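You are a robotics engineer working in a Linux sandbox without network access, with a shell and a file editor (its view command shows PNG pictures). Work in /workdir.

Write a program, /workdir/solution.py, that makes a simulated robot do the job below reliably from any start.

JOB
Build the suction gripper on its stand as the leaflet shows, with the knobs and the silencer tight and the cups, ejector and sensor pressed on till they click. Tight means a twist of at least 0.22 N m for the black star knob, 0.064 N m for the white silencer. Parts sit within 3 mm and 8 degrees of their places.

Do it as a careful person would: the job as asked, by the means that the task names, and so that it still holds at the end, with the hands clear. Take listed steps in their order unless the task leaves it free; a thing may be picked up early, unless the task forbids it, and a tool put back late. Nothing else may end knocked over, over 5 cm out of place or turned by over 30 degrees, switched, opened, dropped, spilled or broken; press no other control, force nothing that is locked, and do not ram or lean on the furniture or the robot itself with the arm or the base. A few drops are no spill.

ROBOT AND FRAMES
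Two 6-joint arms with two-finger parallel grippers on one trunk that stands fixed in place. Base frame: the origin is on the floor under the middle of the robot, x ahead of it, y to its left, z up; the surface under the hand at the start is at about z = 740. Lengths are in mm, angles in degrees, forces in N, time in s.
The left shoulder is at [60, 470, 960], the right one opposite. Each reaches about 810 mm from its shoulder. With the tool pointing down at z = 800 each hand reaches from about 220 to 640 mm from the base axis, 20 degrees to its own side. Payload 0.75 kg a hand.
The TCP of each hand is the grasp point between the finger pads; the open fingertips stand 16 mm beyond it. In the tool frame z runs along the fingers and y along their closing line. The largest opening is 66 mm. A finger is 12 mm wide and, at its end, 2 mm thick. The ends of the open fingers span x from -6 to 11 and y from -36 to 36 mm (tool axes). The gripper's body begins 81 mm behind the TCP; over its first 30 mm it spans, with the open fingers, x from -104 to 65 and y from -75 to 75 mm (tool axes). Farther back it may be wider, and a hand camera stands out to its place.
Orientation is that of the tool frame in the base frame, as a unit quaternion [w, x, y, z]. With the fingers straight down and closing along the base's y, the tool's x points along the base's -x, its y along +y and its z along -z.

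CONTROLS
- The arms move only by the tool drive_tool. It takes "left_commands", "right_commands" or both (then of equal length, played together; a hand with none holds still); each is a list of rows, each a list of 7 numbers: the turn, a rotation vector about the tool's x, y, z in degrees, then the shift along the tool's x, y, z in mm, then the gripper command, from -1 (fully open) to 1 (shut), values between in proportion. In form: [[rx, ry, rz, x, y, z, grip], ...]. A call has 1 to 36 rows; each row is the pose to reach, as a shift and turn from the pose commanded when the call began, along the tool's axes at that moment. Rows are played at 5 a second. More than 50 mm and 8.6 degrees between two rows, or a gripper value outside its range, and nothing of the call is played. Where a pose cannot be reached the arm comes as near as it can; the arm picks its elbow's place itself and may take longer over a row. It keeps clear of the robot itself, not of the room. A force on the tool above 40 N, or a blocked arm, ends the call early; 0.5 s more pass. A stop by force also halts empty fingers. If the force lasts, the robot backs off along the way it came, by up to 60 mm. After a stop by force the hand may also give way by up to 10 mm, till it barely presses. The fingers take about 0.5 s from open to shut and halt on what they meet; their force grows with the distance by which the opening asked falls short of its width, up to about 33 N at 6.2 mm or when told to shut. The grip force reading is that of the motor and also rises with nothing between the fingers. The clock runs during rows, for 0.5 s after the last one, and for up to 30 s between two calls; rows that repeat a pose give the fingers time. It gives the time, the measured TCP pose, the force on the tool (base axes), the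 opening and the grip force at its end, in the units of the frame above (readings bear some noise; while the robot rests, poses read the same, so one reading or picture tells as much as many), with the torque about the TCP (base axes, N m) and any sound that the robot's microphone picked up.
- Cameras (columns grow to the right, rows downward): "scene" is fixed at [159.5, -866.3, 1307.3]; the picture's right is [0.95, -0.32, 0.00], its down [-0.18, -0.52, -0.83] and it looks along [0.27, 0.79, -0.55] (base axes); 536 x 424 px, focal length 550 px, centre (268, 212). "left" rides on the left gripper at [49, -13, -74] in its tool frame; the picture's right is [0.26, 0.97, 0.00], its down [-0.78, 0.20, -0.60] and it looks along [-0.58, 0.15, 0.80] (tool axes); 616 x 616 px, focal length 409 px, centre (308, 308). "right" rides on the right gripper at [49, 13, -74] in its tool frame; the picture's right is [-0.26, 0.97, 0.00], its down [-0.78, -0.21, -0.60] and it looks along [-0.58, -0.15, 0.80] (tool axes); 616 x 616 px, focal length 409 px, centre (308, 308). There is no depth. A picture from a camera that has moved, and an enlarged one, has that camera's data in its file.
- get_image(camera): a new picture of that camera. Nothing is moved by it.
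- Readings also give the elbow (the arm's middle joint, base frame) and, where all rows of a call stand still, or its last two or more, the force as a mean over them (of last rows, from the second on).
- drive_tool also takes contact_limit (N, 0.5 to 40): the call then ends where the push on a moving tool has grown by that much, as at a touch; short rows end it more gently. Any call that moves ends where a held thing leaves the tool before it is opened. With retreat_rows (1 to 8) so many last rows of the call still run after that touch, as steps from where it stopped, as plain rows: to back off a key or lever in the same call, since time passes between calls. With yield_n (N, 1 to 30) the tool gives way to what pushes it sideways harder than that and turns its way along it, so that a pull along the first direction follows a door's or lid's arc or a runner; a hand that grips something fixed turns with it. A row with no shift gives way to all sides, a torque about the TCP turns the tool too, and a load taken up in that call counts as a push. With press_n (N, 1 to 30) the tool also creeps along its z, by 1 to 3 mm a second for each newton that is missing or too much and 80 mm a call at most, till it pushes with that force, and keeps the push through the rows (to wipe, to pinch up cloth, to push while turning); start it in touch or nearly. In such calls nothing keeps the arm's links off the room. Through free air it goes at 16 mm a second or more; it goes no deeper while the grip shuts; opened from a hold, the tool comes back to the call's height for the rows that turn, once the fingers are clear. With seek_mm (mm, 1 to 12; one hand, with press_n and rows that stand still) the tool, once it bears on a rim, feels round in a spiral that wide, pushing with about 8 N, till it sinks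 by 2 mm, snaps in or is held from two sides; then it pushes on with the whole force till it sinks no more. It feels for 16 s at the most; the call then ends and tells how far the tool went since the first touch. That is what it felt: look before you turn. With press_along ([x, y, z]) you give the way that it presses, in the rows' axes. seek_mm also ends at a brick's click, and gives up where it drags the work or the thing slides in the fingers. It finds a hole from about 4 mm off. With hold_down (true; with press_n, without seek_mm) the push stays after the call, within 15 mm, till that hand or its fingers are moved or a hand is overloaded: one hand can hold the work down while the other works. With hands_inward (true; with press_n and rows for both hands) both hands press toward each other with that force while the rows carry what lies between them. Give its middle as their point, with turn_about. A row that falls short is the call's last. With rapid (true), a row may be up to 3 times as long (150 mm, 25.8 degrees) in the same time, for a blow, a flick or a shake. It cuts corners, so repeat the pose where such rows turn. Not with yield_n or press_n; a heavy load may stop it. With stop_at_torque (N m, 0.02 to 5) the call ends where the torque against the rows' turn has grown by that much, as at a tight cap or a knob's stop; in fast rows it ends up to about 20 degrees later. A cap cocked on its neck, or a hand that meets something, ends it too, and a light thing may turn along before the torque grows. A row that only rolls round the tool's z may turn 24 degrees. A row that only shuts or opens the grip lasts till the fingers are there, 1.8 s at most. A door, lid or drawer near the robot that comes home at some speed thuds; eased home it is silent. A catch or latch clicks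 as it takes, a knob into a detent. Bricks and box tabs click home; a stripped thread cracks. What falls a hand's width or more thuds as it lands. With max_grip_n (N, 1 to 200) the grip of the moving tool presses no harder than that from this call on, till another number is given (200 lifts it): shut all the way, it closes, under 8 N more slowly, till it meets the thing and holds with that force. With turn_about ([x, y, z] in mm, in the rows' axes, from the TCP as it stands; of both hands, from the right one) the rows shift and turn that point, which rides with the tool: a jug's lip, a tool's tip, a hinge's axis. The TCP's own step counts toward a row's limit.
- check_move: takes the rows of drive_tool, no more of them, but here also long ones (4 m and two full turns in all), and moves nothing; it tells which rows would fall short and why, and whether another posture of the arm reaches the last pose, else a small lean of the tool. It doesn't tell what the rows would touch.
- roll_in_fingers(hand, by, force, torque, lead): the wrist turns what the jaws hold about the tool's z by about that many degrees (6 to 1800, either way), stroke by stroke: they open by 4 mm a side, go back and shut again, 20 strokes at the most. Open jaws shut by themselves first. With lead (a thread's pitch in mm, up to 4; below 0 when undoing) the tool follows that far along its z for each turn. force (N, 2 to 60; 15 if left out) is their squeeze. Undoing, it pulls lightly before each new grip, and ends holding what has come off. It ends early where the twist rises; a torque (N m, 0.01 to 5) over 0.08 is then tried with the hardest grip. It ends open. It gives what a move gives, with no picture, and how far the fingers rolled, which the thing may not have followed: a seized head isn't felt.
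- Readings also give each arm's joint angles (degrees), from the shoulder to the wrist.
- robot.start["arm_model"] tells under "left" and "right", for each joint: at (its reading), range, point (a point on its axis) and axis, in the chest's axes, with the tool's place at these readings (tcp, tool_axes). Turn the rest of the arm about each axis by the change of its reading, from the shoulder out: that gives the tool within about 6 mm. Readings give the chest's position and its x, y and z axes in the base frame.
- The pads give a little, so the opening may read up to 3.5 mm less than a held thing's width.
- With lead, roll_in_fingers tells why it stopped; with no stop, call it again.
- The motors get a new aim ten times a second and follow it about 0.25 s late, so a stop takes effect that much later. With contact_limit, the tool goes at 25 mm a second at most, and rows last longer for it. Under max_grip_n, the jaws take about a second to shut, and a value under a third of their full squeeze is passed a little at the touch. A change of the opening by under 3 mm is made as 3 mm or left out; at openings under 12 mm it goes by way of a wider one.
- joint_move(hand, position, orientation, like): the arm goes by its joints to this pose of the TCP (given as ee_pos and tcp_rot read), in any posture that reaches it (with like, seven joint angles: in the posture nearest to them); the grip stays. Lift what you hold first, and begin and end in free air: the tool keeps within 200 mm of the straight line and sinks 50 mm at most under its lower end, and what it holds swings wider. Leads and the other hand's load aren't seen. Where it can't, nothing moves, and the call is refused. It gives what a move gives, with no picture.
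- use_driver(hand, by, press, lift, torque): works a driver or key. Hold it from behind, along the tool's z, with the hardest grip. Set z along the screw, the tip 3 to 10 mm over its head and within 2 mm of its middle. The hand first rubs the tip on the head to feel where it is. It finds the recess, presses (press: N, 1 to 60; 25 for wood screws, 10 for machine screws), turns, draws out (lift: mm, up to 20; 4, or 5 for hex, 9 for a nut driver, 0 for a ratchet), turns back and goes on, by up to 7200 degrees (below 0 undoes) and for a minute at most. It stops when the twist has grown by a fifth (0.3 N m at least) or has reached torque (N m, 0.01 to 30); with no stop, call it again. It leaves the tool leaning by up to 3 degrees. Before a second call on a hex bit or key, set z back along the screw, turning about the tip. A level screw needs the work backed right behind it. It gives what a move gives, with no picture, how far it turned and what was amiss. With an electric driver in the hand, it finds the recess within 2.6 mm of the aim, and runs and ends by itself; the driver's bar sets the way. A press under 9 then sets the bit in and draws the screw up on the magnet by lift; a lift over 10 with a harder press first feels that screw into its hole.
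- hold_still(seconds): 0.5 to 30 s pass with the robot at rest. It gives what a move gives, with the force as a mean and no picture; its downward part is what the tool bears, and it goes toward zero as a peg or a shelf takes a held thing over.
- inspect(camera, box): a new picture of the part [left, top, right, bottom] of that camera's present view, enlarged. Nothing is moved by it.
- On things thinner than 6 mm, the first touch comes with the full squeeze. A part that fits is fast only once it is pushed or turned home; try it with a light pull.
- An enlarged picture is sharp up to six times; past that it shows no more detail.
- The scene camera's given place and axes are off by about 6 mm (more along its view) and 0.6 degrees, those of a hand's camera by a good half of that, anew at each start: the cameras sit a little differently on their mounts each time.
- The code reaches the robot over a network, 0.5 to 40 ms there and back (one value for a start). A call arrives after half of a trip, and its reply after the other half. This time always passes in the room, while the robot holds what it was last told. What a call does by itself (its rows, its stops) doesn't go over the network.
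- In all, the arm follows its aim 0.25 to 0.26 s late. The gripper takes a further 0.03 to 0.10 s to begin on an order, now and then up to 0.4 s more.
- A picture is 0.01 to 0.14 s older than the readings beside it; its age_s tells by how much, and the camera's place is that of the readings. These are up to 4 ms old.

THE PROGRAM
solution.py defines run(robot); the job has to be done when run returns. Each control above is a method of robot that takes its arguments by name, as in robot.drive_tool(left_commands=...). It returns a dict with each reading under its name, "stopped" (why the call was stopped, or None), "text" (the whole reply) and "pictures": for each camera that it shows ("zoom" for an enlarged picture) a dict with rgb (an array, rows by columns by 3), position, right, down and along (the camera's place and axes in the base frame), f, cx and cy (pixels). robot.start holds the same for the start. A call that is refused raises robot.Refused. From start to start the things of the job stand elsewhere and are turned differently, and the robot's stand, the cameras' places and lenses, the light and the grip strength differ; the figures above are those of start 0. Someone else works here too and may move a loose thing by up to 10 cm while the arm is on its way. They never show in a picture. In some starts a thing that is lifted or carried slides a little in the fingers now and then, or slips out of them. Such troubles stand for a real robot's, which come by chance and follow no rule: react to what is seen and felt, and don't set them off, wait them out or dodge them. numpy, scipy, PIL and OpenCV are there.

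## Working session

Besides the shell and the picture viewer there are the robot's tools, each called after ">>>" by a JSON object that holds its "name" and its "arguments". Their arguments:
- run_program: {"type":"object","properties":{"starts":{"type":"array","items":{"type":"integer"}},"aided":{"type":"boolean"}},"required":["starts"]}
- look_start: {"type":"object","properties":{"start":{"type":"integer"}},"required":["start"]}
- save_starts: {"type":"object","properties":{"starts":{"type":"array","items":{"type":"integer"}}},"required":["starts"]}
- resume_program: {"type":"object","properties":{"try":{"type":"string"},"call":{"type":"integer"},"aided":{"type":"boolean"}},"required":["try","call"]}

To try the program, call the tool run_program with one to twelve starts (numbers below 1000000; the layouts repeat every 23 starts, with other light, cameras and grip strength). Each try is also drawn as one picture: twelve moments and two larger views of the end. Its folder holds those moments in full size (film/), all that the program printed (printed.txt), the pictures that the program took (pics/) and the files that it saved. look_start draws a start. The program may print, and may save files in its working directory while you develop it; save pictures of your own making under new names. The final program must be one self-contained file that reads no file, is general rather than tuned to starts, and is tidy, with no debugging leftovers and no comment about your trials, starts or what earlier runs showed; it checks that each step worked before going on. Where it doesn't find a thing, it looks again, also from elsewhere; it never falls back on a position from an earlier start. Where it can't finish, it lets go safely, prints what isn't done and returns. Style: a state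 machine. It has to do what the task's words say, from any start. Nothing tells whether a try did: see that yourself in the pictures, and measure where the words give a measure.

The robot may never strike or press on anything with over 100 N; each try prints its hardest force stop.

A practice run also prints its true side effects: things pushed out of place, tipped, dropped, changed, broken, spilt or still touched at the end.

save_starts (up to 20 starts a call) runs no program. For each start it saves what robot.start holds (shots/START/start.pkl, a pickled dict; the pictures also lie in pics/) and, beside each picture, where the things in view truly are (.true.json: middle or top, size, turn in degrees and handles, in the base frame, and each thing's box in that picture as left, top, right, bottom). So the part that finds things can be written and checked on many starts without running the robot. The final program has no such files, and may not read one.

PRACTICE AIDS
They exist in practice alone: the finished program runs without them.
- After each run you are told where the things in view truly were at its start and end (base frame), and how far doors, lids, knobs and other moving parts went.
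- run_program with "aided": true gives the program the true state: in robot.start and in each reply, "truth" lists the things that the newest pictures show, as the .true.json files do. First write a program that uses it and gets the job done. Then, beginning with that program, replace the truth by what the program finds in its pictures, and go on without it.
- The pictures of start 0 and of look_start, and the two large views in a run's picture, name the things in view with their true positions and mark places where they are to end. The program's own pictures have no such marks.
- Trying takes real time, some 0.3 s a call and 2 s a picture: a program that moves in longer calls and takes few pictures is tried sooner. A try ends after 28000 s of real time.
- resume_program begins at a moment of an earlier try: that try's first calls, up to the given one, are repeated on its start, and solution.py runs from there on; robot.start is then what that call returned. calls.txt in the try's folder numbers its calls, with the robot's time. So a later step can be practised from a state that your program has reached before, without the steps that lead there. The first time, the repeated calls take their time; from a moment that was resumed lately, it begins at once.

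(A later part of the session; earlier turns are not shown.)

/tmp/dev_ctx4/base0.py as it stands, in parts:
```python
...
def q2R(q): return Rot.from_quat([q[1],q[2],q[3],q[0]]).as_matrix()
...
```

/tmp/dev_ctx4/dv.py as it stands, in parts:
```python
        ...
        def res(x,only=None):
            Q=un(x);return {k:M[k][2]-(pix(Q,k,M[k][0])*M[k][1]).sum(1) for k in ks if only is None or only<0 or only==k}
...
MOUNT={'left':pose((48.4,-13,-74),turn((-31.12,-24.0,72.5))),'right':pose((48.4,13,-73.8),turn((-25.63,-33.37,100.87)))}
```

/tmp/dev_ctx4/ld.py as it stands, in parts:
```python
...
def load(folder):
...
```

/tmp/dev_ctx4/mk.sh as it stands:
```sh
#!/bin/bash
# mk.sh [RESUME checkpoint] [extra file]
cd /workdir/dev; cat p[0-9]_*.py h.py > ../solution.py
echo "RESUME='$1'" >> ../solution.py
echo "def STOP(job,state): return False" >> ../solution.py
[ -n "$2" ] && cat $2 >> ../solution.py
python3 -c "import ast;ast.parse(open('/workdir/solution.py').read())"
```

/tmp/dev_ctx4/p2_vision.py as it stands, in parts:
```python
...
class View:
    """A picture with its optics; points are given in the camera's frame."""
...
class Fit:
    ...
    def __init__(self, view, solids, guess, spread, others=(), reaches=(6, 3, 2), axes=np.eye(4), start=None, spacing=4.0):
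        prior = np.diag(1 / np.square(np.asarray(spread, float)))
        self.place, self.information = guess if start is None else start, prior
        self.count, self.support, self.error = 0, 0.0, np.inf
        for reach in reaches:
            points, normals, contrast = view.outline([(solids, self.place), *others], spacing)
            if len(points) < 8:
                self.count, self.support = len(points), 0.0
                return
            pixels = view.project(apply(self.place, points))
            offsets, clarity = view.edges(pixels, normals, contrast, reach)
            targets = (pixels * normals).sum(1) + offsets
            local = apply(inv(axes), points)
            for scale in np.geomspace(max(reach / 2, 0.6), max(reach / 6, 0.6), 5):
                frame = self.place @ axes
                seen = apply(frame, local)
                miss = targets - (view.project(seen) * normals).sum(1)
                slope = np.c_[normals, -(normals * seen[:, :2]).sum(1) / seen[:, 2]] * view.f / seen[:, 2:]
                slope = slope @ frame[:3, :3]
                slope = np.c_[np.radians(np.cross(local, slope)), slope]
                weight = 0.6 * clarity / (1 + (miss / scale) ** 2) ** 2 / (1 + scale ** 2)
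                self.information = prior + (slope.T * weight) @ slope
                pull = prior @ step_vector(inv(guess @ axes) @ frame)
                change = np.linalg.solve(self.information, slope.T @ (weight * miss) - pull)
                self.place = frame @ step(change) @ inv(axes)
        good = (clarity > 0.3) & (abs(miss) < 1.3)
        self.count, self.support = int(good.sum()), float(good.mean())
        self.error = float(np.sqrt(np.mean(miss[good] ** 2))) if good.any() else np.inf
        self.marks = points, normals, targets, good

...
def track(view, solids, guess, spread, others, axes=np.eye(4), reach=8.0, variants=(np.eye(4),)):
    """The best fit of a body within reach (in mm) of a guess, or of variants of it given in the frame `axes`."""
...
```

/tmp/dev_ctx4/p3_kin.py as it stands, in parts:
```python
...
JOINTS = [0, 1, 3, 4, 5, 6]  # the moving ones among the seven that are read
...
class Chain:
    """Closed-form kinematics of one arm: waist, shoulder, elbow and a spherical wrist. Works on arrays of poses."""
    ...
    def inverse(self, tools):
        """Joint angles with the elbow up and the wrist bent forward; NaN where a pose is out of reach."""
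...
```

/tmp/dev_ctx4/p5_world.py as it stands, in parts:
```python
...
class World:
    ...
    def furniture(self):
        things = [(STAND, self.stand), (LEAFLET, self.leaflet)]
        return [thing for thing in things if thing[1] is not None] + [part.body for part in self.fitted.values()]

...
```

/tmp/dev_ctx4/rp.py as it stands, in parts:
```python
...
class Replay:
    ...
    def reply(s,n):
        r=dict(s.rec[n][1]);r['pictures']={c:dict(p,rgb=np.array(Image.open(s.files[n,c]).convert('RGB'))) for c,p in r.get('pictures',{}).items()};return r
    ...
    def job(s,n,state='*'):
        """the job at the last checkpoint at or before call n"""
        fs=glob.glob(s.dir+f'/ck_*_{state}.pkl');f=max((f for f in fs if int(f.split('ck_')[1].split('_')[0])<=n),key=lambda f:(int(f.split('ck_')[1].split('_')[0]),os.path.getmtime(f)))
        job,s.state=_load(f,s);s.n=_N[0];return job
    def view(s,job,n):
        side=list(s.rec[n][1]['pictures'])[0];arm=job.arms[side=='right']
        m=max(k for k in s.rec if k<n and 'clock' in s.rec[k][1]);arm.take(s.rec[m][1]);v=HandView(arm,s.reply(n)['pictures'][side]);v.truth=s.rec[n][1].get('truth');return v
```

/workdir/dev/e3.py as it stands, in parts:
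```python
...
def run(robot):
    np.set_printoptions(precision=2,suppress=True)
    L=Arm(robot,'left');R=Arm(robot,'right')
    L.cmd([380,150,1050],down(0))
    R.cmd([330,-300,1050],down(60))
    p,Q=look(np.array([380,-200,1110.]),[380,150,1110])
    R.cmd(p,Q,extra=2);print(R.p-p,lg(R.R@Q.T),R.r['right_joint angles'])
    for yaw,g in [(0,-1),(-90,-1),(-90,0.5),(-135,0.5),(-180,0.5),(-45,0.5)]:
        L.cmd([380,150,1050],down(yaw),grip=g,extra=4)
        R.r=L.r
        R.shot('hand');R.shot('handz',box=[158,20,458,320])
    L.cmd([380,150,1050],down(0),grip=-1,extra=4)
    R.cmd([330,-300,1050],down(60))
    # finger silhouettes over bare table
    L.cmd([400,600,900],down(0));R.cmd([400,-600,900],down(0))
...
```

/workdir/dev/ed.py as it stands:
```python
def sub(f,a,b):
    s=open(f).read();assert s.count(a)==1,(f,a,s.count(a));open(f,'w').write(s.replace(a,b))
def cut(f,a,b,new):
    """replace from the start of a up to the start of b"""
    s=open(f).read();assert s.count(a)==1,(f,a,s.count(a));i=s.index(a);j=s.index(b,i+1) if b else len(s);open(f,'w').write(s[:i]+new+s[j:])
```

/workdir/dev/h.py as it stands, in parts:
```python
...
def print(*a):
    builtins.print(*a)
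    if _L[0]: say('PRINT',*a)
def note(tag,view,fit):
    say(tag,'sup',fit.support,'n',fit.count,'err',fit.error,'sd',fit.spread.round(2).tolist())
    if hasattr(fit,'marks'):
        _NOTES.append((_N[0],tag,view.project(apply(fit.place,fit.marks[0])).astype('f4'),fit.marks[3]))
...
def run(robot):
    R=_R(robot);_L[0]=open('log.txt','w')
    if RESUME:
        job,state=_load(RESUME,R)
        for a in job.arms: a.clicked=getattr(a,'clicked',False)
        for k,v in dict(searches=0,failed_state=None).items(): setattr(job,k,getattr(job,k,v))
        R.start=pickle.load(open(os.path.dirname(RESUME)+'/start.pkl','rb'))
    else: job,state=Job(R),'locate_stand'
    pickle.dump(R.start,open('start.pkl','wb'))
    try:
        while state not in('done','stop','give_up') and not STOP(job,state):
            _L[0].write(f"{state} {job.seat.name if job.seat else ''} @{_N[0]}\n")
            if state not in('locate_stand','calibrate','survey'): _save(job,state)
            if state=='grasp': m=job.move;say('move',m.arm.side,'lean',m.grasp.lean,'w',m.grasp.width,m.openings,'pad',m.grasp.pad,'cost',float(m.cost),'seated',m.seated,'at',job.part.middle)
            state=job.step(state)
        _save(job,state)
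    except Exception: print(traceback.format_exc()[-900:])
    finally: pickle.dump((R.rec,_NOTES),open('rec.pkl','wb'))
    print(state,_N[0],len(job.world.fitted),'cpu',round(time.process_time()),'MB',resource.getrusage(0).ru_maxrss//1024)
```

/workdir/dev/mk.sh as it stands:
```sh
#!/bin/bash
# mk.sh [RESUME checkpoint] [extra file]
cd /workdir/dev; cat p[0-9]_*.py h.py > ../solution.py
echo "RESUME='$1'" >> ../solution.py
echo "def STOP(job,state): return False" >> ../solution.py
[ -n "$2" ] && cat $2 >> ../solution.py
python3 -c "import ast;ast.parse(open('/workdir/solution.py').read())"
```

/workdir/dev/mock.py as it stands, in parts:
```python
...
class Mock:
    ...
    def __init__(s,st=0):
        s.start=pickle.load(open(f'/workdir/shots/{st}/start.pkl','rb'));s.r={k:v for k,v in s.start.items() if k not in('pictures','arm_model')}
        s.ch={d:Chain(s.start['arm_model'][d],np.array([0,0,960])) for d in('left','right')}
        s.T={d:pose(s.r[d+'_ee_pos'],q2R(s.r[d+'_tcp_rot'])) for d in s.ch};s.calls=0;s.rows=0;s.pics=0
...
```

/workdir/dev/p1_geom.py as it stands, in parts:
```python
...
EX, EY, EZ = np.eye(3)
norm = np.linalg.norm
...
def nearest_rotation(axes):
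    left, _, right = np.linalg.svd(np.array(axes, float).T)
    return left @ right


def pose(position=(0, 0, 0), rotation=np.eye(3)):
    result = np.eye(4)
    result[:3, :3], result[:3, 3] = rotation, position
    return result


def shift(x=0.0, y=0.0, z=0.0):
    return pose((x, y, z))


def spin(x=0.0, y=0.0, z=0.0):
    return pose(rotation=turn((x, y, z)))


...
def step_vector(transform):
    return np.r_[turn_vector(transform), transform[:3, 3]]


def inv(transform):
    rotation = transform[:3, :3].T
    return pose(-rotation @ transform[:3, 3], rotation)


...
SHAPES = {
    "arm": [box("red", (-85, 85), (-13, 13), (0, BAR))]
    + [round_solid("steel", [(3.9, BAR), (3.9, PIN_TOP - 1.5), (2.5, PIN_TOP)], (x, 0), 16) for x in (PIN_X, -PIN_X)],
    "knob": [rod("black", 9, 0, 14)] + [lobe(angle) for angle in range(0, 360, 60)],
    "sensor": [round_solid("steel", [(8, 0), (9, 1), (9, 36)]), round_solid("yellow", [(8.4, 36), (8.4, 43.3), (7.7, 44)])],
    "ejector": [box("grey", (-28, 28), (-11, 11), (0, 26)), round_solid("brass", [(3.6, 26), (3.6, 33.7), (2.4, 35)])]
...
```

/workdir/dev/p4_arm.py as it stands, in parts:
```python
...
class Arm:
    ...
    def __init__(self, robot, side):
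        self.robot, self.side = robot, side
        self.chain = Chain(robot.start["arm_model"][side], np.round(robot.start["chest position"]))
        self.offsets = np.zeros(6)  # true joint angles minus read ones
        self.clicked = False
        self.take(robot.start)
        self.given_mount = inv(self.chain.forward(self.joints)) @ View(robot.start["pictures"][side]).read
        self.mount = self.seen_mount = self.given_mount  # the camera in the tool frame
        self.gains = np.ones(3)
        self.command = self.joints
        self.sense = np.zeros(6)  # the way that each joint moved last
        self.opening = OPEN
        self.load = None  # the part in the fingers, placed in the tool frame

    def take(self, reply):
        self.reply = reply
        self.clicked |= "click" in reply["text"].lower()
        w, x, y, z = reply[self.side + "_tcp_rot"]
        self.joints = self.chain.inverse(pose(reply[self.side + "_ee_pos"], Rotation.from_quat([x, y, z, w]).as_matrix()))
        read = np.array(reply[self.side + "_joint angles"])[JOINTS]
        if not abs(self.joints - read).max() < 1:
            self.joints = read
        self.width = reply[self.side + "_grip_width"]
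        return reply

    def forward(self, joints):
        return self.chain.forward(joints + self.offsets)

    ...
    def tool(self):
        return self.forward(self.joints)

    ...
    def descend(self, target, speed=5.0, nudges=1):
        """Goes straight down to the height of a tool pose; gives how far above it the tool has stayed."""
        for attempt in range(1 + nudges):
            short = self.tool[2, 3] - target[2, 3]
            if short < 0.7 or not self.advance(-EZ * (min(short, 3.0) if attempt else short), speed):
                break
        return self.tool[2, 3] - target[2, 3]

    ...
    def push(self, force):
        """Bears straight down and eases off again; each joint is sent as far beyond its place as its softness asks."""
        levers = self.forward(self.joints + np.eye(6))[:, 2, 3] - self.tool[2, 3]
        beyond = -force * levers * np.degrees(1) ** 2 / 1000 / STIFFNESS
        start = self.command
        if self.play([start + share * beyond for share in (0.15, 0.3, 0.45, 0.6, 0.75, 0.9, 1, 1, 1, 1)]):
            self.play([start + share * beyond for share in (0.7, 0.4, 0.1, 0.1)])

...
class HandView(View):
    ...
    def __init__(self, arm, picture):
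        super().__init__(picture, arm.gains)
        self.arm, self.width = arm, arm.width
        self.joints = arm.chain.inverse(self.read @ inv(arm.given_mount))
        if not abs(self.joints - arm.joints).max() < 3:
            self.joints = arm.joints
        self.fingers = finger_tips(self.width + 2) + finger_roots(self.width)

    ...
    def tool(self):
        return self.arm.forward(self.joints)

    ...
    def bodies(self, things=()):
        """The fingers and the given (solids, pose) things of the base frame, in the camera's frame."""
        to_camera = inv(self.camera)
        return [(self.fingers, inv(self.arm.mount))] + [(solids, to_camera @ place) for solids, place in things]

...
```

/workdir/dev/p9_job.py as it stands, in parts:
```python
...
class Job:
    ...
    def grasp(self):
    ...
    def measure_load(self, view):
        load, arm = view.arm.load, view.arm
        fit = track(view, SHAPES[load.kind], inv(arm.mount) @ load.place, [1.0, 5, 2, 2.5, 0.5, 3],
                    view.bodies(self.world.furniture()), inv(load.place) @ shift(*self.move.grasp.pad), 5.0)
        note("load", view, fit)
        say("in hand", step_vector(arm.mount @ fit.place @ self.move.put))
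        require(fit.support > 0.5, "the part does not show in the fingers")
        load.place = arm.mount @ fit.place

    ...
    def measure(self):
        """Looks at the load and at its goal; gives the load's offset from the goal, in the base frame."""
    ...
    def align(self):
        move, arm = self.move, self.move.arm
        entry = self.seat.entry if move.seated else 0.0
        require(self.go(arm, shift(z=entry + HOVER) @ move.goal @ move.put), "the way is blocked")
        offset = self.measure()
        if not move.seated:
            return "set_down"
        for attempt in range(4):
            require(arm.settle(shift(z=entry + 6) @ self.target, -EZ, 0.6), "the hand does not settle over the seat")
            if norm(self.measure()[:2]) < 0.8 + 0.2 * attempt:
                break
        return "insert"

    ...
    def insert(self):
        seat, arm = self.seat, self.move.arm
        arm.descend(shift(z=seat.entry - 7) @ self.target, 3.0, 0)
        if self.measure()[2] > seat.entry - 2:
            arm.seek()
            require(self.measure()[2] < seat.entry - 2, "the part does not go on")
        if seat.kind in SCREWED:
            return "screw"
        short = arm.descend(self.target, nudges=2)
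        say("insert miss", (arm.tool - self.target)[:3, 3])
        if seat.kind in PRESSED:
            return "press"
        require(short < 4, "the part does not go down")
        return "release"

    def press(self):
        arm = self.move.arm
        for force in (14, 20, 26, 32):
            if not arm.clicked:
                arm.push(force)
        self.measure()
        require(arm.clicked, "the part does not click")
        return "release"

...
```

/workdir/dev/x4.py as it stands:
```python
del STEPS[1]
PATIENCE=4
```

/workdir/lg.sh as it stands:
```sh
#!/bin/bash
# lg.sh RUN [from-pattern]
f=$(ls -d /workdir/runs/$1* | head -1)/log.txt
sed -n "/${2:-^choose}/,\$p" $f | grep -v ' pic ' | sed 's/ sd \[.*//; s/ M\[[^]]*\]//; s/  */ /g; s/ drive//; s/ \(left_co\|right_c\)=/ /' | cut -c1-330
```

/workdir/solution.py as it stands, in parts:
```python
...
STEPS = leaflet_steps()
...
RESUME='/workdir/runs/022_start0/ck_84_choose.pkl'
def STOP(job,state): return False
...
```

```bash
cd /workdir; ./lg.sh 027 . | cut -c1-230 | grep -v 'drift\|stand sup\|^ [0-9]* [0-9]*s [lr] \(9\|10\) ' | head -150
```

```text
choose left cross arm @84
approach sensor @84
 85 230s l 29 p[293.0, 471.9, 1075.5] F[5.79, -1.38, 3.51] w35.4 g0.0 
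 86 237s r 36 p[549.1, -198.0, 866.1] F[-15.6, -8.6, -0.5] w66.0 g0.1 
 87 239s r 6 p[548.9, -197.0, 864.7] F[-14.07, -8.3, -0.45] w66.0 g0.1 
 part sup 0.52 n 46 err 0.53
 PRINT sensor, approach: the part is not where it was
recover sensor @88
 89 241s r 2 p[549.0, -196.8, 864.8] F[-12.19, -7.37, -0.41] w66.0 g0.1 
 90 243s r 8 p[547.2, -197.3, 894.8] F[0.32, 0.42, -4.87] w66.0 g0.1 
look_round sensor @90
 91 248s r 20 p[496.4, -208.1, 952.5] F[13.35, 7.01, 0.81] w66.0 g0.0 
 93 254s r 29 p[540.3, -251.5, 954.0] F[-14.61, -5.89, -3.08] w66.0 g0.0 
choose sensor @94
approach sensor @94
 95 260s r 14 p[545.2, -202.4, 860.2] F[1.76, 0.8, 3.12] w66.0 g0.1 
 part sup 0.48 n 42 err 0.48
 PRINT sensor, approach: the part is not where it was
recover sensor @96
 97 262s r 2 p[545.0, -202.6, 859.6] F[1.45, 0.39, 2.84] w66.0 g0.0 
 98 264s r 8 p[544.0, -202.8, 890.5] F[0.11, 0.01, -4.63] w66.0 g0.0 
look_round sensor @98
 99 268s r 20 p[494.8, -209.5, 953.5] F[13.64, 7.3, 1.04] w66.0 g0.0 
 101 276s r 29 p[541.4, -249.7, 953.5] F[-14.67, -5.55, -3.16] w66.0 g0.1 
choose sensor @102
approach sensor @102
 103 281s r 14 p[544.7, -203.3, 859.6] F[0.38, -0.34, 2.72] w66.0 g0.1 
 part sup 0.47 n 41 err 0.56
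 PRINT sensor, approach: the part is not where it was
recover sensor @104
 105 284s r 2 p[544.4, -203.2, 859.2] F[-1.29, -1.46, 2.13] w66.0 g0.0 
 106 286s r 8 p[544.6, -202.9, 891.1] F[0.31, -0.23, -4.57] w66.0 g0.1 
look_round sensor @106
 107 290s r 20 p[495.5, -209.5, 953.4] F[12.19, 6.32, 0.3] w66.0 g0.1 
 109 297s r 29 p[542.0, -249.7, 954.3] F[-4.45, -1.23, -0.12] w66.0 g0.0 
choose sensor @110
approach sensor @110
 111 307s r 34 p[544.5, -218.2, 885.9] F[0.2, -0.5, 3.0] w66.0 g0.0 
 112 312s r 22 p[538.7, -206.2, 857.9] F[-7.14, -4.38, 1.07] w66.0 g0.1 
 part sup 0.89 n 72 err 0.36
 moved [-0. 0. 0. -0. -0. -0.2]
grasp sensor @113
 move right lean 90 w 18 [32, 32] pad [ 2.5 0. 11.5] cost 10.09 seated False at [ 538.1 -203.9 748.3]
 114 316s r 11 p[542.1, -203.9, 789.7] F[-0.91, -1.09, 2.47] w31.9 g0.0 
 part sup 0.78 n 87 err 0.37
 moved [ 0. -0.1 -0.1 0.2 0.3 0.5]
 117 321s r 7 p[542.9, -203.9, 764.6] F[1.29, 0.18, 2.48] w31.9 g0.1 
 118 322s r 3 p[542.7, -203.7, 761.6] F[1.21, 0.33, 3.05] w31.9 g0.1 
 119 323s r 3 p[542.0, -204.1, 759.2] F[-2.83, -1.83, 2.89] w31.9 g0.0 
 120 324s r 2 max_gri=200 p[542.1, -203.5, 759.1] F[0.4, -0.08, 2.88] w16.5 g33.0 
 closed 16.50 [ 0.1 0.4 0.3 2.2 -1. 1.8]
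 121 326s r 7 p[538.8, -205.2, 785.0] F[5.51, 2.77, -4.93] w16.5 g33.3 
align sensor @121
 122 334s r 36 p[562.7, -297.6, 818.7] F[14.9, 5.8, -3.7] w16.5 g33.4 
 123 341s r 32 p[564.5, -350.8, 776.7] F[-0.96, 0.02, 2.38] w16.5 g32.7 
 load sup 0.74 n 87 err 0.50
 in hand [ 0. -0.1 -1.4 -2.3 0.2 -1.9]
 OFFSET [-2.1 4.2 17.6] [0.5 0. 1.6]
set_down sensor @124
 126 345s r 8 p[568.6, -350.9, 759.1] F[-1.61, -0.7, 4.58] w16.5 g33.4 
 127 346s r 3 p[568.8, -350.9, 759.1] F[-4.38, -1.12, 5.57] w16.5 g32.7 
 128 348s r 3 p[569.1, -350.8, 759.0] F[-6.87, -1.34, 7.62] w16.5 g33.3 
 down miss [ 2.7 3.4 -0.1]
release sensor @128
 129 349s r 2 p[568.6, -350.3, 759.2] F[-4.18, -0.41, 0.73] w31.5 g0.1 
 130 351s r 7 p[566.7, -351.2, 781.9] F[7.42, 1.57, -4.76] w31.5 g0.1 
approach sensor @130
 131 357s r 19 p[565.0, -417.5, 839.3] F[2.2, 0.13, 2.38] w65.6 g0.0 
 part sup 0.86 n 55 err 0.38
 moved [-0.1 0. 0. 0. 0.3 -0.3]
grasp sensor @132
 move right lean 52 w 18 [32, 32] pad [ 2.5 0. 11.5] cost 5.14 seated False at [ 573.4 -335.7 748.1]
 133 361s r 11 p[572.4, -354.0, 788.5] F[0.14, -0.77, 2.71] w31.5 g0.0 
 part sup 0.68 n 79 err 0.55
 moved [-0.1 0. 0. 0. -0.6 0.1]
 138 370s r 7 p[571.0, -354.3, 760.6] F[-10.55, -0.43, 3.59] w31.5 g0.0 
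 139 371s r 2 max_gri=200 p[572.2, -354.2, 760.6] F[-5.92, -0.17, 3.12] w16.5 g33.4 
 closed 16.50 [ 0.2 -0.1 -0.4 1. -1.7 0. ]
 140 373s r 7 p[567.4, -354.0, 786.0] F[11.65, 0.16, -6.24] w16.5 g32.9 
align sensor @140
 141 380s r 36 p[296.3, -542.6, 857.2] F[8.3, -2.6, -5.2] w16.5 g32.9 
 142 383s r 12 p[299.5, -544.1, 796.1] F[-6.34, 2.3, 3.19] w16.5 g32.7 
 load sup 0.68 n 61 err 0.59
 in hand [ 0.1 2.2 0.8 -1.2 0. -0.4]
 OFFSET [ 2.2 -1.2 15.8] [0.2 2.2 0. ]
set_down sensor @143
 145 388s r 7 p[295.3, -542.1, 781.8] F[-4.27, 0.78, 7.85] w16.5 g33.0 
 146 389s r 3 p[295.4, -542.2, 781.7] F[-1.05, -0.05, 11.95] w16.5 g32.7 
 147 390s r 3 p[295.5, -542.2, 781.5] F[-2.64, 0.84, 15.82] w16.5 g33.0 
 down miss [-0.2 0.7 0.7]
release sensor @147
 148 392s r 2 p[295.5, -542.1, 781.7] F[1.35, -0.17, -0.61] w32.6 g0.1 
 149 394s r 7 p[293.2, -541.3, 803.4] F[6.44, -2.07, -5.64] w32.6 g0.1 
approach sensor @149
 150 400s r 27 p[288.8, -532.5, 877.2] F[6.37, -2.04, -1.45] w65.6 g0.0 
 part sup 0.65 n 30 err 0.36
 moved [-0. -0. -0.7 0.5 1.8 0. ]
grasp sensor @151
 move right lean 4 w 18 [32, 26] pad [2.5 0. 6.5] cost 0.29 seated True at [ 290.5 -538.2 762. ]
 152 404s r 12 p[287.2, -536.7, 806.2] F[1.64, 0.23, 3.43] w32.6 g0.0 
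 part sup 0.56 n 48 err 0.41
 moved [-0. -0. -1.1 -0.1 0. 0.3]
 155 408s r 7 p[287.2, -536.7, 778.5] F[1.47, -0.67, 3.57] w32.6 g0.0 
 156 409s r 2 max_gri=200 p[286.3, -536.8, 778.4] F[0.73, -0.19, 2.52] w16.5 g33.3 
 closed 16.50 [ 0.1 0.1 -0. 0.1 0.7 -0.3]
 157 411s r 7 p[288.0, -536.3, 806.9] F[-1.11, 1.29, -6.39] w16.5 g32.8 
align sensor @157
 158 419s r 36 p[402.6, -71.0, 850.8] F[0.21, -1.24, 2.32] w16.5 g32.9 
 159 420s r 2 p[402.4, -71.0, 850.6] F[-0.54, -1.69, 1.76] w16.5 g33.3 
 load sup 0.85 n 71 err 0.45
 in hand [ 0. -0.8 -0. 1.5 0.2 -0.3]
 base sup 0.97 n 67 err 0.32
 base [-0. -0. 0.2 0.1 0.3 0. ]
 OFFSET [-0.5 -5.7 22.5] [-0.4 -0.7 0. ]
 load sup 0.91 n 78 err 0.44
 in hand [ 0. -0.9 -0. 1.5 0.2 -0.3]
 base sup 0.97 n 94 err 0.39
 base [-0. -0. 0.2 0. 0. 0.1]
 OFFSET [ 1. 1.1 19. ] [ 0.3 -0.1 -0. ]
 load sup 0.88 n 75 err 0.42
 in hand [ 0.1 -0.9 -0. 1.5 0.2 -0.3]
 base sup 0.96 n 91 err 0.36
 base [-0. -0. 0.2 0. 0.1 0.1]
 OFFSET [ 1.6 0.7 19.3] [ 0.2 -0.3 -0. ]
 load sup 0.90 n 77 err 0.41
 in hand [ 0. -1. -0.1 1.6 0.2 -0.4]
 base sup 0.92 n 92 err 0.36
 base [-0. -0. 0.2 0. 0.1 0.1]
 OFFSET [ 0.8 0.8 18.6] [ 0.2 -0.1 -0. ]
insert sensor @173
 174 448s r 7 p[403.9, -65.5, 831.8] F[0.28, 0.31, 2.9] w16.5 g33.1 
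 load sup 0.84 n 56 err 0.42
 in hand [ 0.1 0.1 -0. 1.6 0.2 -0.4]
 base sup 0.80 n 73 err 0.35
 base [-0. 0. 0.1 0.2 0.3 0.1]
 OFFSET [-0.2 -0.5 4. ] [-0.9 0.5 0. ]
 176 450s r 3 p[403.8, -65.6, 829.9] F[0.9, 0.83, 4.85] w16.5 g33.3 
 177 451s r 3 p[403.8, -65.6, 829.8] F[1.5, 1.01, 8.45] w16.5 g33.2 
 178 452s r 3 p[403.9, -65.5, 829.8] F[1.41, 0.9, 9.54] w16.5 g32.7 
 insert miss [-0.4 0.1 2. ]
press sensor @178
 180 456s r 4 p[403.8, -65.6, 827.1] F[-2.3, -3.1, 7.2] w16.5 g32.8 
 182 460s r 4 p[403.7, -65.6, 820.0] F[5.2, 6.4, 4.6] w16.5 g33.7 
 184 464s r 4 p[403.6, -65.8, 818.8] F[-4.7, -6.7, 2.6] w16.5 g33.3 
 186 467s r 4 p[403.6, -65.9, 818.8] F[0.3, 0.9, 7.1] w16.5 g32.8 
 load sup 0.41 n 26 err 0.49
 in hand [ 0. -0.3 -0.2 2.1 0.1 -0.8]
 PRINT sensor, press: the part does not show in the fingers
recover sensor @187
 188 469s r 6 p[401.9, -66.6, 825.4] F[-0.36, -0.55, -18.12] w16.5 g33.2 
```

```bash
cd /workdir; grep '^  1\(7[6-9]\|8[0-9]\) ' runs/027_start0/log.txt | tr -s ' ' | cut -c1-300; python3 dev/vn.py 027 s=320 88:200,100,400,300 96:200,100,400,300 115:180,60,440,320 143:180,60,440,320 151:200,100,400,300 153:180,60,440,320 175:180,100,440,360 187:180,100,440,360
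```

```text
 176 450s drive r right_c=3 p[403.8, -65.6, 829.9] F[0.9, 0.83, 4.85] M[-0.07, 0.04, 0.01] w16.5 g33.3 
 177 451s drive r right_c=3 p[403.8, -65.6, 829.8] F[1.5, 1.01, 8.45] M[-0.15, 0.12, 0.01] w16.5 g33.2 
 178 452s drive r right_c=3 p[403.9, -65.5, 829.8] F[1.41, 0.9, 9.54] M[-0.17, 0.17, -0.01] w16.5 g32.7 
 179 455s drive r right_c=10 p[403.9, -65.7, 827.2] F[-5.43, -7.39, 19.75] M[0.08, -0.03, 0.06] w16.5 g33.3 heard: snap
 180 456s drive r right_c=4 p[403.8, -65.6, 827.1] F[-2.3, -3.1, 7.2] M[0.06, -0.18, -0.02] w16.5 g32.8 
 181 458s drive r right_c=10 p[403.8, -65.7, 820.1] F[-1.29, -2.03, 20.73] M[0.1, -0.09, 0.06] w16.5 g33.0 
 182 460s drive r right_c=4 p[403.7, -65.6, 820.0] F[5.2, 6.4, 4.6] M[-0.1, -0.09, 0.04] w16.5 g33.7 
 183 462s drive r right_c=10 p[403.8, -66.0, 818.8] F[1.73, 1.64, 27.86] M[-0.19, -0.09, 0.0] w16.5 g33.1 
 184 464s drive r right_c=4 p[403.6, -65.8, 818.8] F[-4.7, -6.7, 2.6] M[0.21, -0.32, 0.01] w16.5 g33.3 
 185 466s drive r right_c=10 p[403.9, -66.0, 818.8] F[-0.3, -0.04, 36.04] M[-0.17, -0.06, 0.0] w16.5 g32.9 
 186 467s drive r right_c=4 p[403.6, -65.9, 818.8] F[0.3, 0.9, 7.1] M[0.03, -0.37, 0.01] w16.5 g32.8 
 187 pic r
 188 469s drive r right_c=6 p[401.9, -66.6, 825.4] F[-0.36, -0.55, -18.12] M[0.26, -0.45, 0.04] w16.5 g33.2 
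 189 471s drive r right_c=36 p[400.2, -75.4, 855.5] F[-0.8, -2.3, -5.2] M[0.15, -0.11, 0.1] w16.5 g33.0 stopped in row 8 (right hand): the force on the tool passed its limit at 40 N (the readings are from after the stop); the commanded pose is now the measured one 
```

View /workdir/m.png

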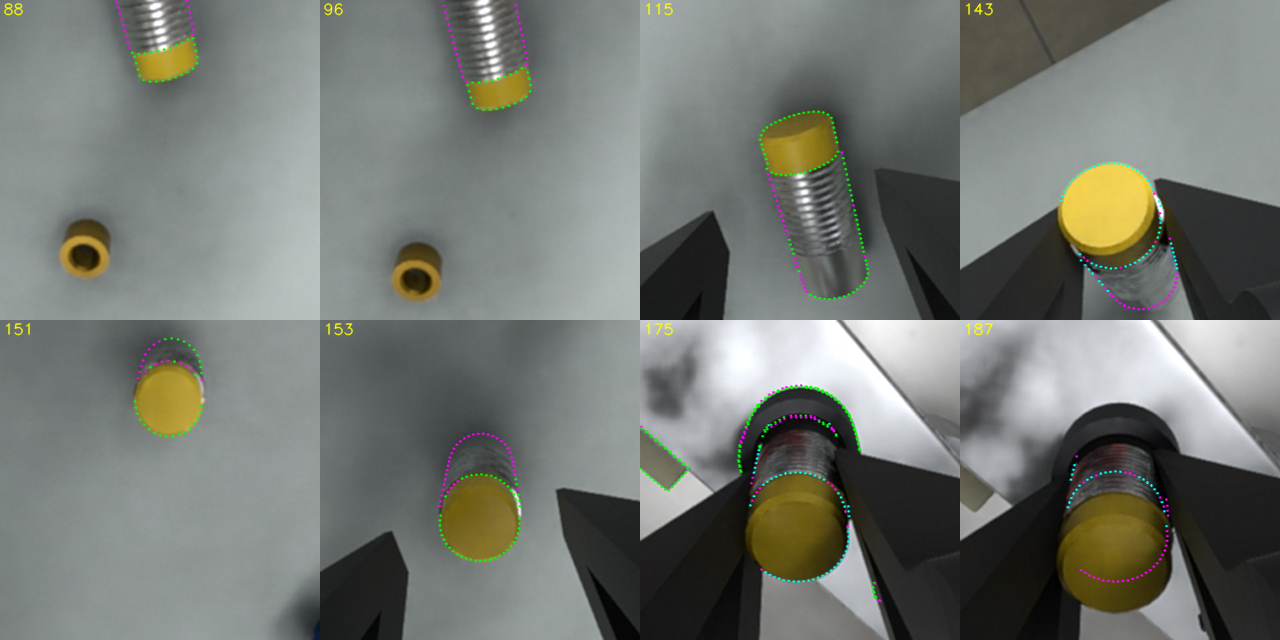

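```bash
cd /workdir; grep '^  1\(5[89]\|6[0-9]\|7[0-4]\) ' runs/027_start0/log.txt | tr -s ' ' | cut -c1-120; cd dev; python3 - <<'E'
from rp import *
R=Replay('027');j=R.job(160);arm=j.arms[1]
for n in range(159,175):
    k,r=R.rec[n]
    if 'clock' in r: arm.take(r);print(n,arm.joints,arm.tool[:3,3])
    else: v=R.view(j,n);print(n,'   pic',v.joints,v.tool[:3,3])
print(R.job(173).target[:3,3])
E
```

```text
 158 419s drive r right_c=36 p[402.6, -71.0, 850.8] F[0.21, -1.24, 2.32] M[0.08, 0.04, 0.09] w16.5 g32.9 
 159 420s drive r right_c=2 p[402.4, -71.0, 850.6] F[-0.54, -1.69, 1.76] M[0.07, 0.06, 0.05] w16.5 g33.3 
 160 pic r
 161 422s drive r right_c=9 p[406.6, -66.3, 846.5] F[2.21, 1.44, 2.5] M[-0.08, -0.01, 0.11] w16.5 g32.7 
 162 425s drive r right_c=10 p[403.8, -66.1, 846.3] F[1.14, 0.23, 2.6] M[-0.14, 0.03, 0.07] w16.5 g32.5 
 163 428s drive r right_c=10 p[403.4, -65.8, 844.5] F[2.22, 1.41, 2.21] M[-0.1, 0.02, 0.04] w16.5 g33.2 
 164 430s drive r right_c=10 p[404.6, -64.9, 847.0] F[1.81, 1.54, 2.77] M[-0.14, 0.03, 0.07] w16.5 g33.1 
 165 pic r
 166 433s drive r right_c=10 p[404.4, -67.0, 844.8] F[-3.76, -5.11, 0.92] M[0.03, -0.1, 0.12] w16.5 g32.0 
 167 435s drive r right_c=10 p[404.4, -64.7, 847.0] F[2.27, 1.72, 2.54] M[-0.1, 0.05, 0.05] w16.5 g32.9 
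 168 438s drive r right_c=10 p[404.8, -65.3, 847.4] F[1.74, 1.48, 2.53] M[-0.08, 0.02, 0.13] w16.5 g32.9 
 169 pic r
 170 441s drive r right_c=10 p[404.3, -66.3, 844.4] F[-1.83, -3.61, 1.62] M[0.04, -0.12, 0.07] w16.5 g33.0 
 171 443s drive r right_c=10 p[404.8, -64.9, 847.7] F[1.38, 1.39, 2.9] M[-0.1, 0.0, 0.1] w16.5 g33.1 
 172 446s drive r right_c=10 p[404.2, -65.1, 846.7] F[1.03, 0.3, 2.76] M[-0.15, 0.03, 0.12] w16.5 g32.7 
 173 pic r
 174 448s drive r right_c=7 p[403.9, -65.5, 831.8] F[0.28, 0.31, 2.9] M[-0.11, -0.01, 0.04] w16.5 g33.1 
159 [49.83 45.95 58.85 -1.26 81.36 -8.17] [402.21 -64.4  849.68]
160    pic [49.76 46.09 58.6  -1.22 81.45 -8.34] [403.03 -64.3  849.6 ]
161 [49.83 47.71 56.33 -1.31 82.02 -8.39] [406.36 -59.66 845.59]
162 [49.74 47.43 56.9  -0.4  81.87 -8.75] [403.57 -59.51 845.36]
163 [49.82 47.57 56.98 -0.48 81.68 -8.24] [403.16 -59.21 843.55]
164 [49.77 47.65 56.34 -0.43 82.11 -8.56] [404.35 -58.3  846.07]
165    pic [49.71 47.8  56.07 -0.4  82.18 -8.69] [405.13 -58.02 845.94]
166 [49.65 47.91 56.32 -0.47 82.48 -8.83] [404.18 -60.42 843.82]
167 [49.79 47.75 56.15 -0.39 82.3  -8.56] [404.15 -58.1  846.06]
168 [49.76 47.62 56.32 -0.53 82.2  -8.45] [404.56 -58.7  846.46]
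169    pic [49.69 47.78 56.06 -0.48 82.25 -8.59] [405.45 -58.5  846.22]
170 [49.72 47.96 56.3  -0.5  82.34 -8.75] [404.07 -59.71 843.42]
171 [49.7  47.7  56.11 -0.29 82.35 -8.66] [404.56 -58.3  846.76]
172 [49.81 47.7  56.31 -0.48 82.23 -8.26] [403.95 -58.5  845.75]
173    pic [49.75 47.86 56.05 -0.43 82.31 -8.42] [404.65 -58.29 845.51]
174 [49.79 48.68 57.39 -0.44 80.27 -8.27] [403.64 -58.91 830.84]
[403.94 -58.92 826.85]
```

```bash
cd /workdir/dev; python3 - <<'E'
from rp import *
from base0 import q2R
for run in ('027','022'):
  R=Replay(run)
  for side in ('left','right'):
    s=R.start;M0=inv(pose(s[side+'_ee_pos'],q2R(s[side+'_tcp_rot'])))@View(s['pictures'][side]).read
    print(side,'start',M0[:3,3],s['pictures'][side]['position'],s['pictures'][side]['right'])
    out=[]
    for n,(k,r) in R.rec.items():
        if k=='get_image' and side in r['pictures'] and n-1 in R.rec and 'clock' in R.rec[n-1][1]:
            p=r['pictures'][side];q=R.rec[n-1][1];C=pose(p['position'],nearest_rotation([p[k] for k in('right','down','along')]))
            out.append(step_vector(inv(pose(q[side+'_ee_pos'],q2R(q[side+'_tcp_rot'])))@C@inv(M0)))
    if out: print(len(out),np.mean(out,0),np.std(out,0))
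print(R.rec[45][1].keys(),R.rec[45][1]['text'])
E
```

```text
left start [ 47.99 -12.36 -73.87] [ 286.3  104.  1080.7] [-0.25  0.97  0.02]
right start [ 48.45  13.7  -73.85] [ 276.6 -126.3 1117.3] [ 0.25  0.97 -0.02]
23 [-0.   -0.04 -0.05 -0.25 -0.55  0.07] [0.04 0.06 0.05 0.39 0.29 0.17]
left start [ 47.99 -12.36 -73.87] [ 286.3  104.  1080.7] [-0.25  0.97  0.02]
10 [-0.   -0.02 -0.    0.6  -0.27 -0.26] [0.06 0.08 0.05 0.36 0.38 0.11]
right start [ 48.45  13.7  -73.85] [ 276.6 -126.3 1117.3] [ 0.25  0.97 -0.02]
4 [ 0.04 -0.01 -0.07  0.17 -0.23  0.06] [0.04 0.02 0.02 0.18 0.08 0.12]
dict_keys(['stopped', 'text', 'taken', 'truth', 'pictures']) taken
```

```bash
cd /workdir/dev; python3 - <<'E'
from rp import *
from base0 import q2R
for side in ('left','right'):
    out=[];o2=[]
    for st in range(20):
        s=pickle.load(open(f'/workdir/shots/{st}/start.pkl','rb'));T=pose(s[side+'_ee_pos'],q2R(s[side+'_tcp_rot']));C=View(s['pictures'][side]).read
        out.append(step_vector(inv(T)@C))
        ch=Chain(s['arm_model'][side],np.round(s['chest position']));o2.append(step_vector(inv(ch.forward(np.array(s[side+'_joint angles'])[JOINTS]))@C))
    print(side,np.mean(out,0),np.std(out,0),np.std(o2,0))
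print(repr(s['pictures'][side]['position']),s['pictures'][side]['right'].tolist(),s['right_ee_pos'],s['right_tcp_rot'],s['right_joint angles'])
E
```

```text
left [-31.15 -24.    72.42  48.7  -12.57 -74.23] [0.08 0.08 0.07 0.44 0.59 0.3 ] [0.06 0.08 0.06 0.47 0.56 0.39]
right [-25.66 -33.37 100.82  48.78  12.93 -73.7 ] [0.06 0.08 0.06 0.45 0.49 0.14] [0.08 0.07 0.07 0.48 0.47 0.31]
array([ 299. ,  -45.8, 1054.5]) [0.2494, 0.9682, -0.0212] [346.6, -59.9, 980.4] [-0.007, -0.003, 1.0, -0.009] [55.0, 30.8, 0.0, 60.5, 0.1, 90.0, 54.7]
```

```bash
cd /workdir/dev; python3 - <<'E'
from rp import *
from base0 import q2R
for runs in (('027','022','025','019'),):
  for side in ('left','right'):
    A=[];y=[]
    for run in runs:
      R=Replay(run)
      for n,(k,r) in R.rec.items():
        if k=='get_image' and side in r['pictures'] and n-1 in R.rec and 'clock' in R.rec[n-1][1]:
            p=r['pictures'][side];q=R.rec[n-1][1];C=pose(p['position'],nearest_rotation([p[k] for k in('right','down','along')]))
            Rt=C[:3,:3]@MOUNT[side][:3,:3].T
            A.append(np.c_[Rt,np.eye(3)]);y.append(C[:3,3]-q[side+'_ee_pos'])
    s=R.start;C=View(s['pictures'][side]).read;A.append(np.c_[C[:3,:3]@MOUNT[side][:3,:3].T,np.eye(3)]);y.append(C[:3,3]-s[side+'_ee_pos'])
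    A=np.vstack(A);y=np.concatenate(y);x=np.linalg.lstsq(A,y,rcond=None)[0];res=(y-A@x).reshape(-1,3);print(side,len(res),x,res.std(0),'start res',res[-1])
E
```

```text
left 35 [ 48.56 -12.86 -73.83   0.46   0.18   0.35] [0.15 0.13 0.14] start res [ 0.12  0.3  -0.32]
right 42 [ 48.55  12.86 -73.89  -0.07   0.6   -0.14] [0.14 0.12 0.14] start res [0.1  0.25 0.04]
```

```bash
cd /workdir/dev; python3 - <<'E'
from rp import *
R=Replay('027');print({k:v for k,v in R.rec[179][1].items() if not k.startswith(('left','right','text','chest'))})
from ed import *
sub('p4_arm.py','''self.clicked |= "click" in reply["text"].lower()''','''self.clicked |= any(sound in str(reply.get("heard")) for sound in ("click", "snap"))''')
sub('p4_arm.py','''        self.joints = self.chain.inverse(pose(reply[self.side + "_ee_pos"], Rotation''','''        self.position = reply[self.side + "_ee_pos"]
        self.joints = self.chain.inverse(pose(self.position, Rotation''')
sub('p4_arm.py','''arm.chain.inverse(self.read @ inv(arm.given_mount))''','''arm.chain.inverse(pose(arm.position, (self.read @ inv(arm.given_mount))[:3, :3]))''')
sub('p2_vision.py','''        self.count, self.support = int(good.sum()), float(good.mean())
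''','''        weight = np.where(norm(contrast, axis=1) > 0.09, 1.0, np.where(good, 0.5, 0.1))  # bare steel may not show at all
        self.count, self.support = int(good.sum()), float(np.average(good, weights=weight))
''')
sub('p9_job.py','''        fit = track(view, SHAPES[load.kind], inv(arm.mount) @ load.place, [1.0, 5, 2, 2.5, 0.5, 3],
                    view.bodies(self.world.furniture()), inv(load.place) @ shift(*self.move.grasp.pad), 5.0)
        note("load", view, fit)
''','''        others, pads = view.bodies(self.world.furniture()), inv(load.place) @ shift(*self.move.grasp.pad)
        fit = track(view, SHAPES[load.kind], inv(arm.mount) @ load.place, [0.7, 1.5, 1.5, 2.5, 0.4, 3], others, pads, 5.0)
        if fit.support < 0.75:
            note("load0", view, fit)
            slides = [shift(*way * np.array([1, 0, 1]) @ -view.tool[:3, :3] * 0 + way * -view.tool[2, :3]) @ spin(y=tilt) for way in (0, 8, -8) for tilt in (0, 12, -12)]
            slid = track(view, SHAPES[load.kind], inv(arm.mount) @ load.place, [1, 10, 2, 6, 0.5, 6], others, pads, 6.0, slides)
            fit = slid if slid.support > fit.support + 0.08 else fit
        note("load", view, fit)
''')
sub('p9_job.py','''[shift(*way * np.array([1, 0, 1]) @ -view.tool[:3, :3] * 0 + way * -view.tool[2, :3]) @ spin(y=tilt) for way in (0, 8, -8) for tilt in (0, 12, -12)]''','''[shift(*-way * view.tool[2, :3]) @ spin(y=tilt) for way in (0, 8, -8) for tilt in (0, 12, -12)]''')
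sub('p9_job.py','''@ self.target, -EZ, 0.6), "the hand does not settle over the seat")
            if norm(self.measure()[:2]) < 0.8 + 0.2 * attempt:''','''@ self.target, -EZ, 0.8), "the hand does not settle over the seat")
            if norm(self.measure()[:2]) < 1.1 + 0.2 * attempt:''')
sub('p9_job.py','''        short = arm.descend(self.target, nudges=2)
''','''        short = arm.descend(self.target, nudges=1)
''')
sub('p9_job.py','''        for force in (14, 20, 26, 32):
            if not arm.clicked:
                arm.push(force)
        self.measure()
''','''        for force in (3, 6, 9, 12, 15, 18, 22, 26, 30):
            if not arm.clicked:
                arm.push(force)
''')
E
./mk.sh /workdir/runs/027_start0/ck_173_insert.pkl x4.py
```

```text
{'stopped': None, 'clock': 454.6, 'heard': 'snap', 'truth': [{'name': 'green spring', 'centre': [282.0, 51.0, 751.0], 'size': [13.0, 13.0, 22.0], 'yaw': 8.0, 'tilt': 0, 'foot_top_z': [740.0, 762.0]}, {'name': 'red cross arm', 'centre': [401.0, 90.0, 819.0], 'size': [26.0, 170.0, 58.0], 'yaw': -90.0, 'tilt': 0, 'foot_top_z': [790.0, 848.0]}, {'name': 'red cross arm', 'centre': [399.0, -129.0, 819.0], 'size': [26.0, 170.0, 58.0], 'yaw': 90.0, 'tilt': 0, 'foot_top_z': [790.0, 848.0]}, {'name': 'green spring', 'centre': [383.0, 207.0, 751.0], 'size': [13.0, 13.0, 22.0], 'yaw': 109.0, 'tilt': 0, 'foot_top_z': [740.0, 762.0]}, {'name': 'green spring', 'centre': [352.0, -380.0, 751.0], 'size': [13.0, 13.0, 22.0], 'yaw': -180.0, 'tilt': 0, 'foot_top_z': [740.0, 762.0]}, {'name': 'brass collar', 'centre': [458.0, -387.0, 746.0], 'size': [16.0, 16.0, 12.0], 'yaw': -145.0, 'tilt': 0, 'foot_top_z': [740.0, 752.0]}, {'name': 'green spring', 'centre': [515.0, -47.0, 751.0], 'size': [13.0, 13.0, 22.0], 'yaw': -8.0, 'tilt': 0, 'foot_top_z':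 [740.0, 762.0]}, {'name': 'brass collar', 'centre': [618.0, -192.0, 746.0], 'size': [16.0, 16.0, 12.0], 'yaw': 17.0, 'tilt': 0, 'foot_top_z': [740.0, 752.0]}, {'name': 'blue suction cup', 'centre': [454.0, 236.0, 754.0], 'size': [30.0, 29.0, 29.0], 'yaw': -178.0, 'tilt': 0, 'foot_top_z': [740.0, 769.0]}, {'name': 'blue suction cup', 'centre': [556.0, 267.0, 754.0], 'size': [30.0, 29.0, 29.0], 'yaw': 123.0, 'tilt': 0, 'foot_top_z': [740.0, 769.0]}, {'name': 'blue suction cup', 'centre': [335.0, -439.0, 754.0], 'size': [30.0, 29.0, 29.0], 'yaw': 33.0, 'tilt': 0, 'foot_top_z': [740.0, 769.0]}, {'name': 'blue suction cup', 'centre': [280.0, -285.0, 754.0], 'size': [30.0, 29.0, 29.0], 'yaw': 65.0, 'tilt': 0, 'foot_top_z': [740.0, 769.0]}, {'name': 'grey vacuum ejector', 'centre': [536.0, 193.0, 751.0], 'size': [56.0, 22.0, 35.0], 'yaw': -45.0, 'tilt': 90, 'foot_top_z': [740.0, 762.0]}, {'name': 'black star knob', 'centre': [544.0, 25.0, 753.0], 'size': [34.0, 34.0, 26.0], 'yaw': 152.0, 'tilt': 0, 'foot_top_z': [740.0, 766.0]}, {'name': 'white silencer', 'centre': [673.0, -275.0, 749.0], 'size': [18.0, 18.0, 34.0], 'yaw': -42.0, 'tilt': 90, 'foot_top_z': [740.0, 758.0]}, {'name': 'part sensor', 'centre': [400.0, -65.0, 812.0], 'size': [18.0, 18.0, 44.0], 'yaw': 6.0, 'tilt': 1, 'foot_top_z': [790.0, 834.0]}], 'pictures': {}}
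```

```bash
cd /workdir/dev; python3 - <<'E'
from ed import *
sub('h.py',"    if RESUME:\n","    SETUP(robot)\n    if RESUME and robot.start['clock']>0:\n")
sub('mk.sh','''echo "def STOP(job,state): return False" >> ../solution.py''','''echo "def STOP(job,state): return False" >> ../solution.py
echo "def SETUP(robot): pass" >> ../solution.py''')
E
cat > x4.py <<'E'
PATIENCE=4
def SETUP(robot):
    if robot.start['clock']>0: del STEPS[4:];del STEPS[1]
    else: del STEPS[1:4]
E
./mk.sh /workdir/runs/027_start0/ck_173_insert.pkl x4.py
```

```text
(no output)
```

>>> {"name": "resume_program", "arguments": {"try": "027_start0", "call": 173, "aided": true}}

```text
start 0: the program ran to its end; ended at 696 s after 109 calls; force stops 0; side effects: none; picture: runs/028_start0/film.png
truly, at the start (base frame, mm): green spring middle [282.0, 51.0, 751.0], turned 8.0 degrees; red cross arm middle [293.0, 291.0, 769.0], turned 178.0 degrees; red cross arm middle [439.0, -327.0, 769.0], turned 88.0 degrees; green spring middle [383.0, 207.0, 751.0], turned 109.0 degrees; green spring middle [352.0, -380.0, 751.0], turned -180.0 degrees; brass collar middle [672.0, 312.0, 746.0], turned -124.0 degrees; brass collar middle [404.0, 397.0, 746.0], turned -12.0 degrees; brass collar middle [458.0, -387.0, 746.0], turned -145.0 degrees; green spring middle [515.0, -47.0, 751.0], turned -8.0 degrees; brass collar middle [618.0, -192.0, 746.0], turned 17.0 degrees; blue suction cup middle [454.0, 236.0, 754.0], turned -178.0 degrees; blue suction cup middle [556.0, 267.0, 754.0], turned 123.0 degrees; black star knob middle [454.0, 178.0, 753.0], turned 115.0 degrees; blue suction cup middle [335.0, -439.0, 754.0], turned 33.0 degrees; blue suction cup middle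 [280.0, -285.0, 754.0], turned 65.0 degrees; grey vacuum ejector middle [536.0, 193.0, 751.0], turned -45.0 degrees
truly, at the end (base frame, mm): green spring middle [282.0, 51.0, 751.0], turned 8.0 degrees; red cross arm middle [400.0, 89.0, 819.0], turned -90.0 degrees; red cross arm middle [398.0, -130.0, 819.0], turned 90.0 degrees; green spring middle [383.0, 207.0, 751.0], turned 109.0 degrees; green spring middle [352.0, -380.0, 751.0], turned -180.0 degrees; brass collar middle [404.0, 397.0, 746.0], turned -12.0 degrees; brass collar middle [458.0, -387.0, 746.0], turned -145.0 degrees; green spring middle [515.0, -47.0, 751.0], turned -8.0 degrees; brass collar middle [618.0, -192.0, 746.0], turned 17.0 degrees; blue suction cup middle [454.0, 236.0, 754.0], turned -178.0 degrees; blue suction cup middle [335.0, -439.0, 754.0], turned 33.0 degrees; blue suction cup middle [280.0, -285.0, 754.0], turned 65.0 degrees; grey vacuum ejector middle [399.0, 8.0, 808.0], turned -90.0 degrees; black star knob middle [544.0, 25.0, 753.0], turned 152.0 degrees; white silencer middle [673.0, -275.0, 749.0], turned -42.0 degrees; part sensor middle [399.0, -66.0, 812.0], turned -13.0 degrees
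ejector, align: the way is blocked
silencer, approach: no grasp is within reach
silencer, approach: no grasp is within reach
silencer, approach: no grasp is within reach
silencer, approach: no grasp is within reach
Not done: silencer.
done 282 4 cpu 18 MB 351
```

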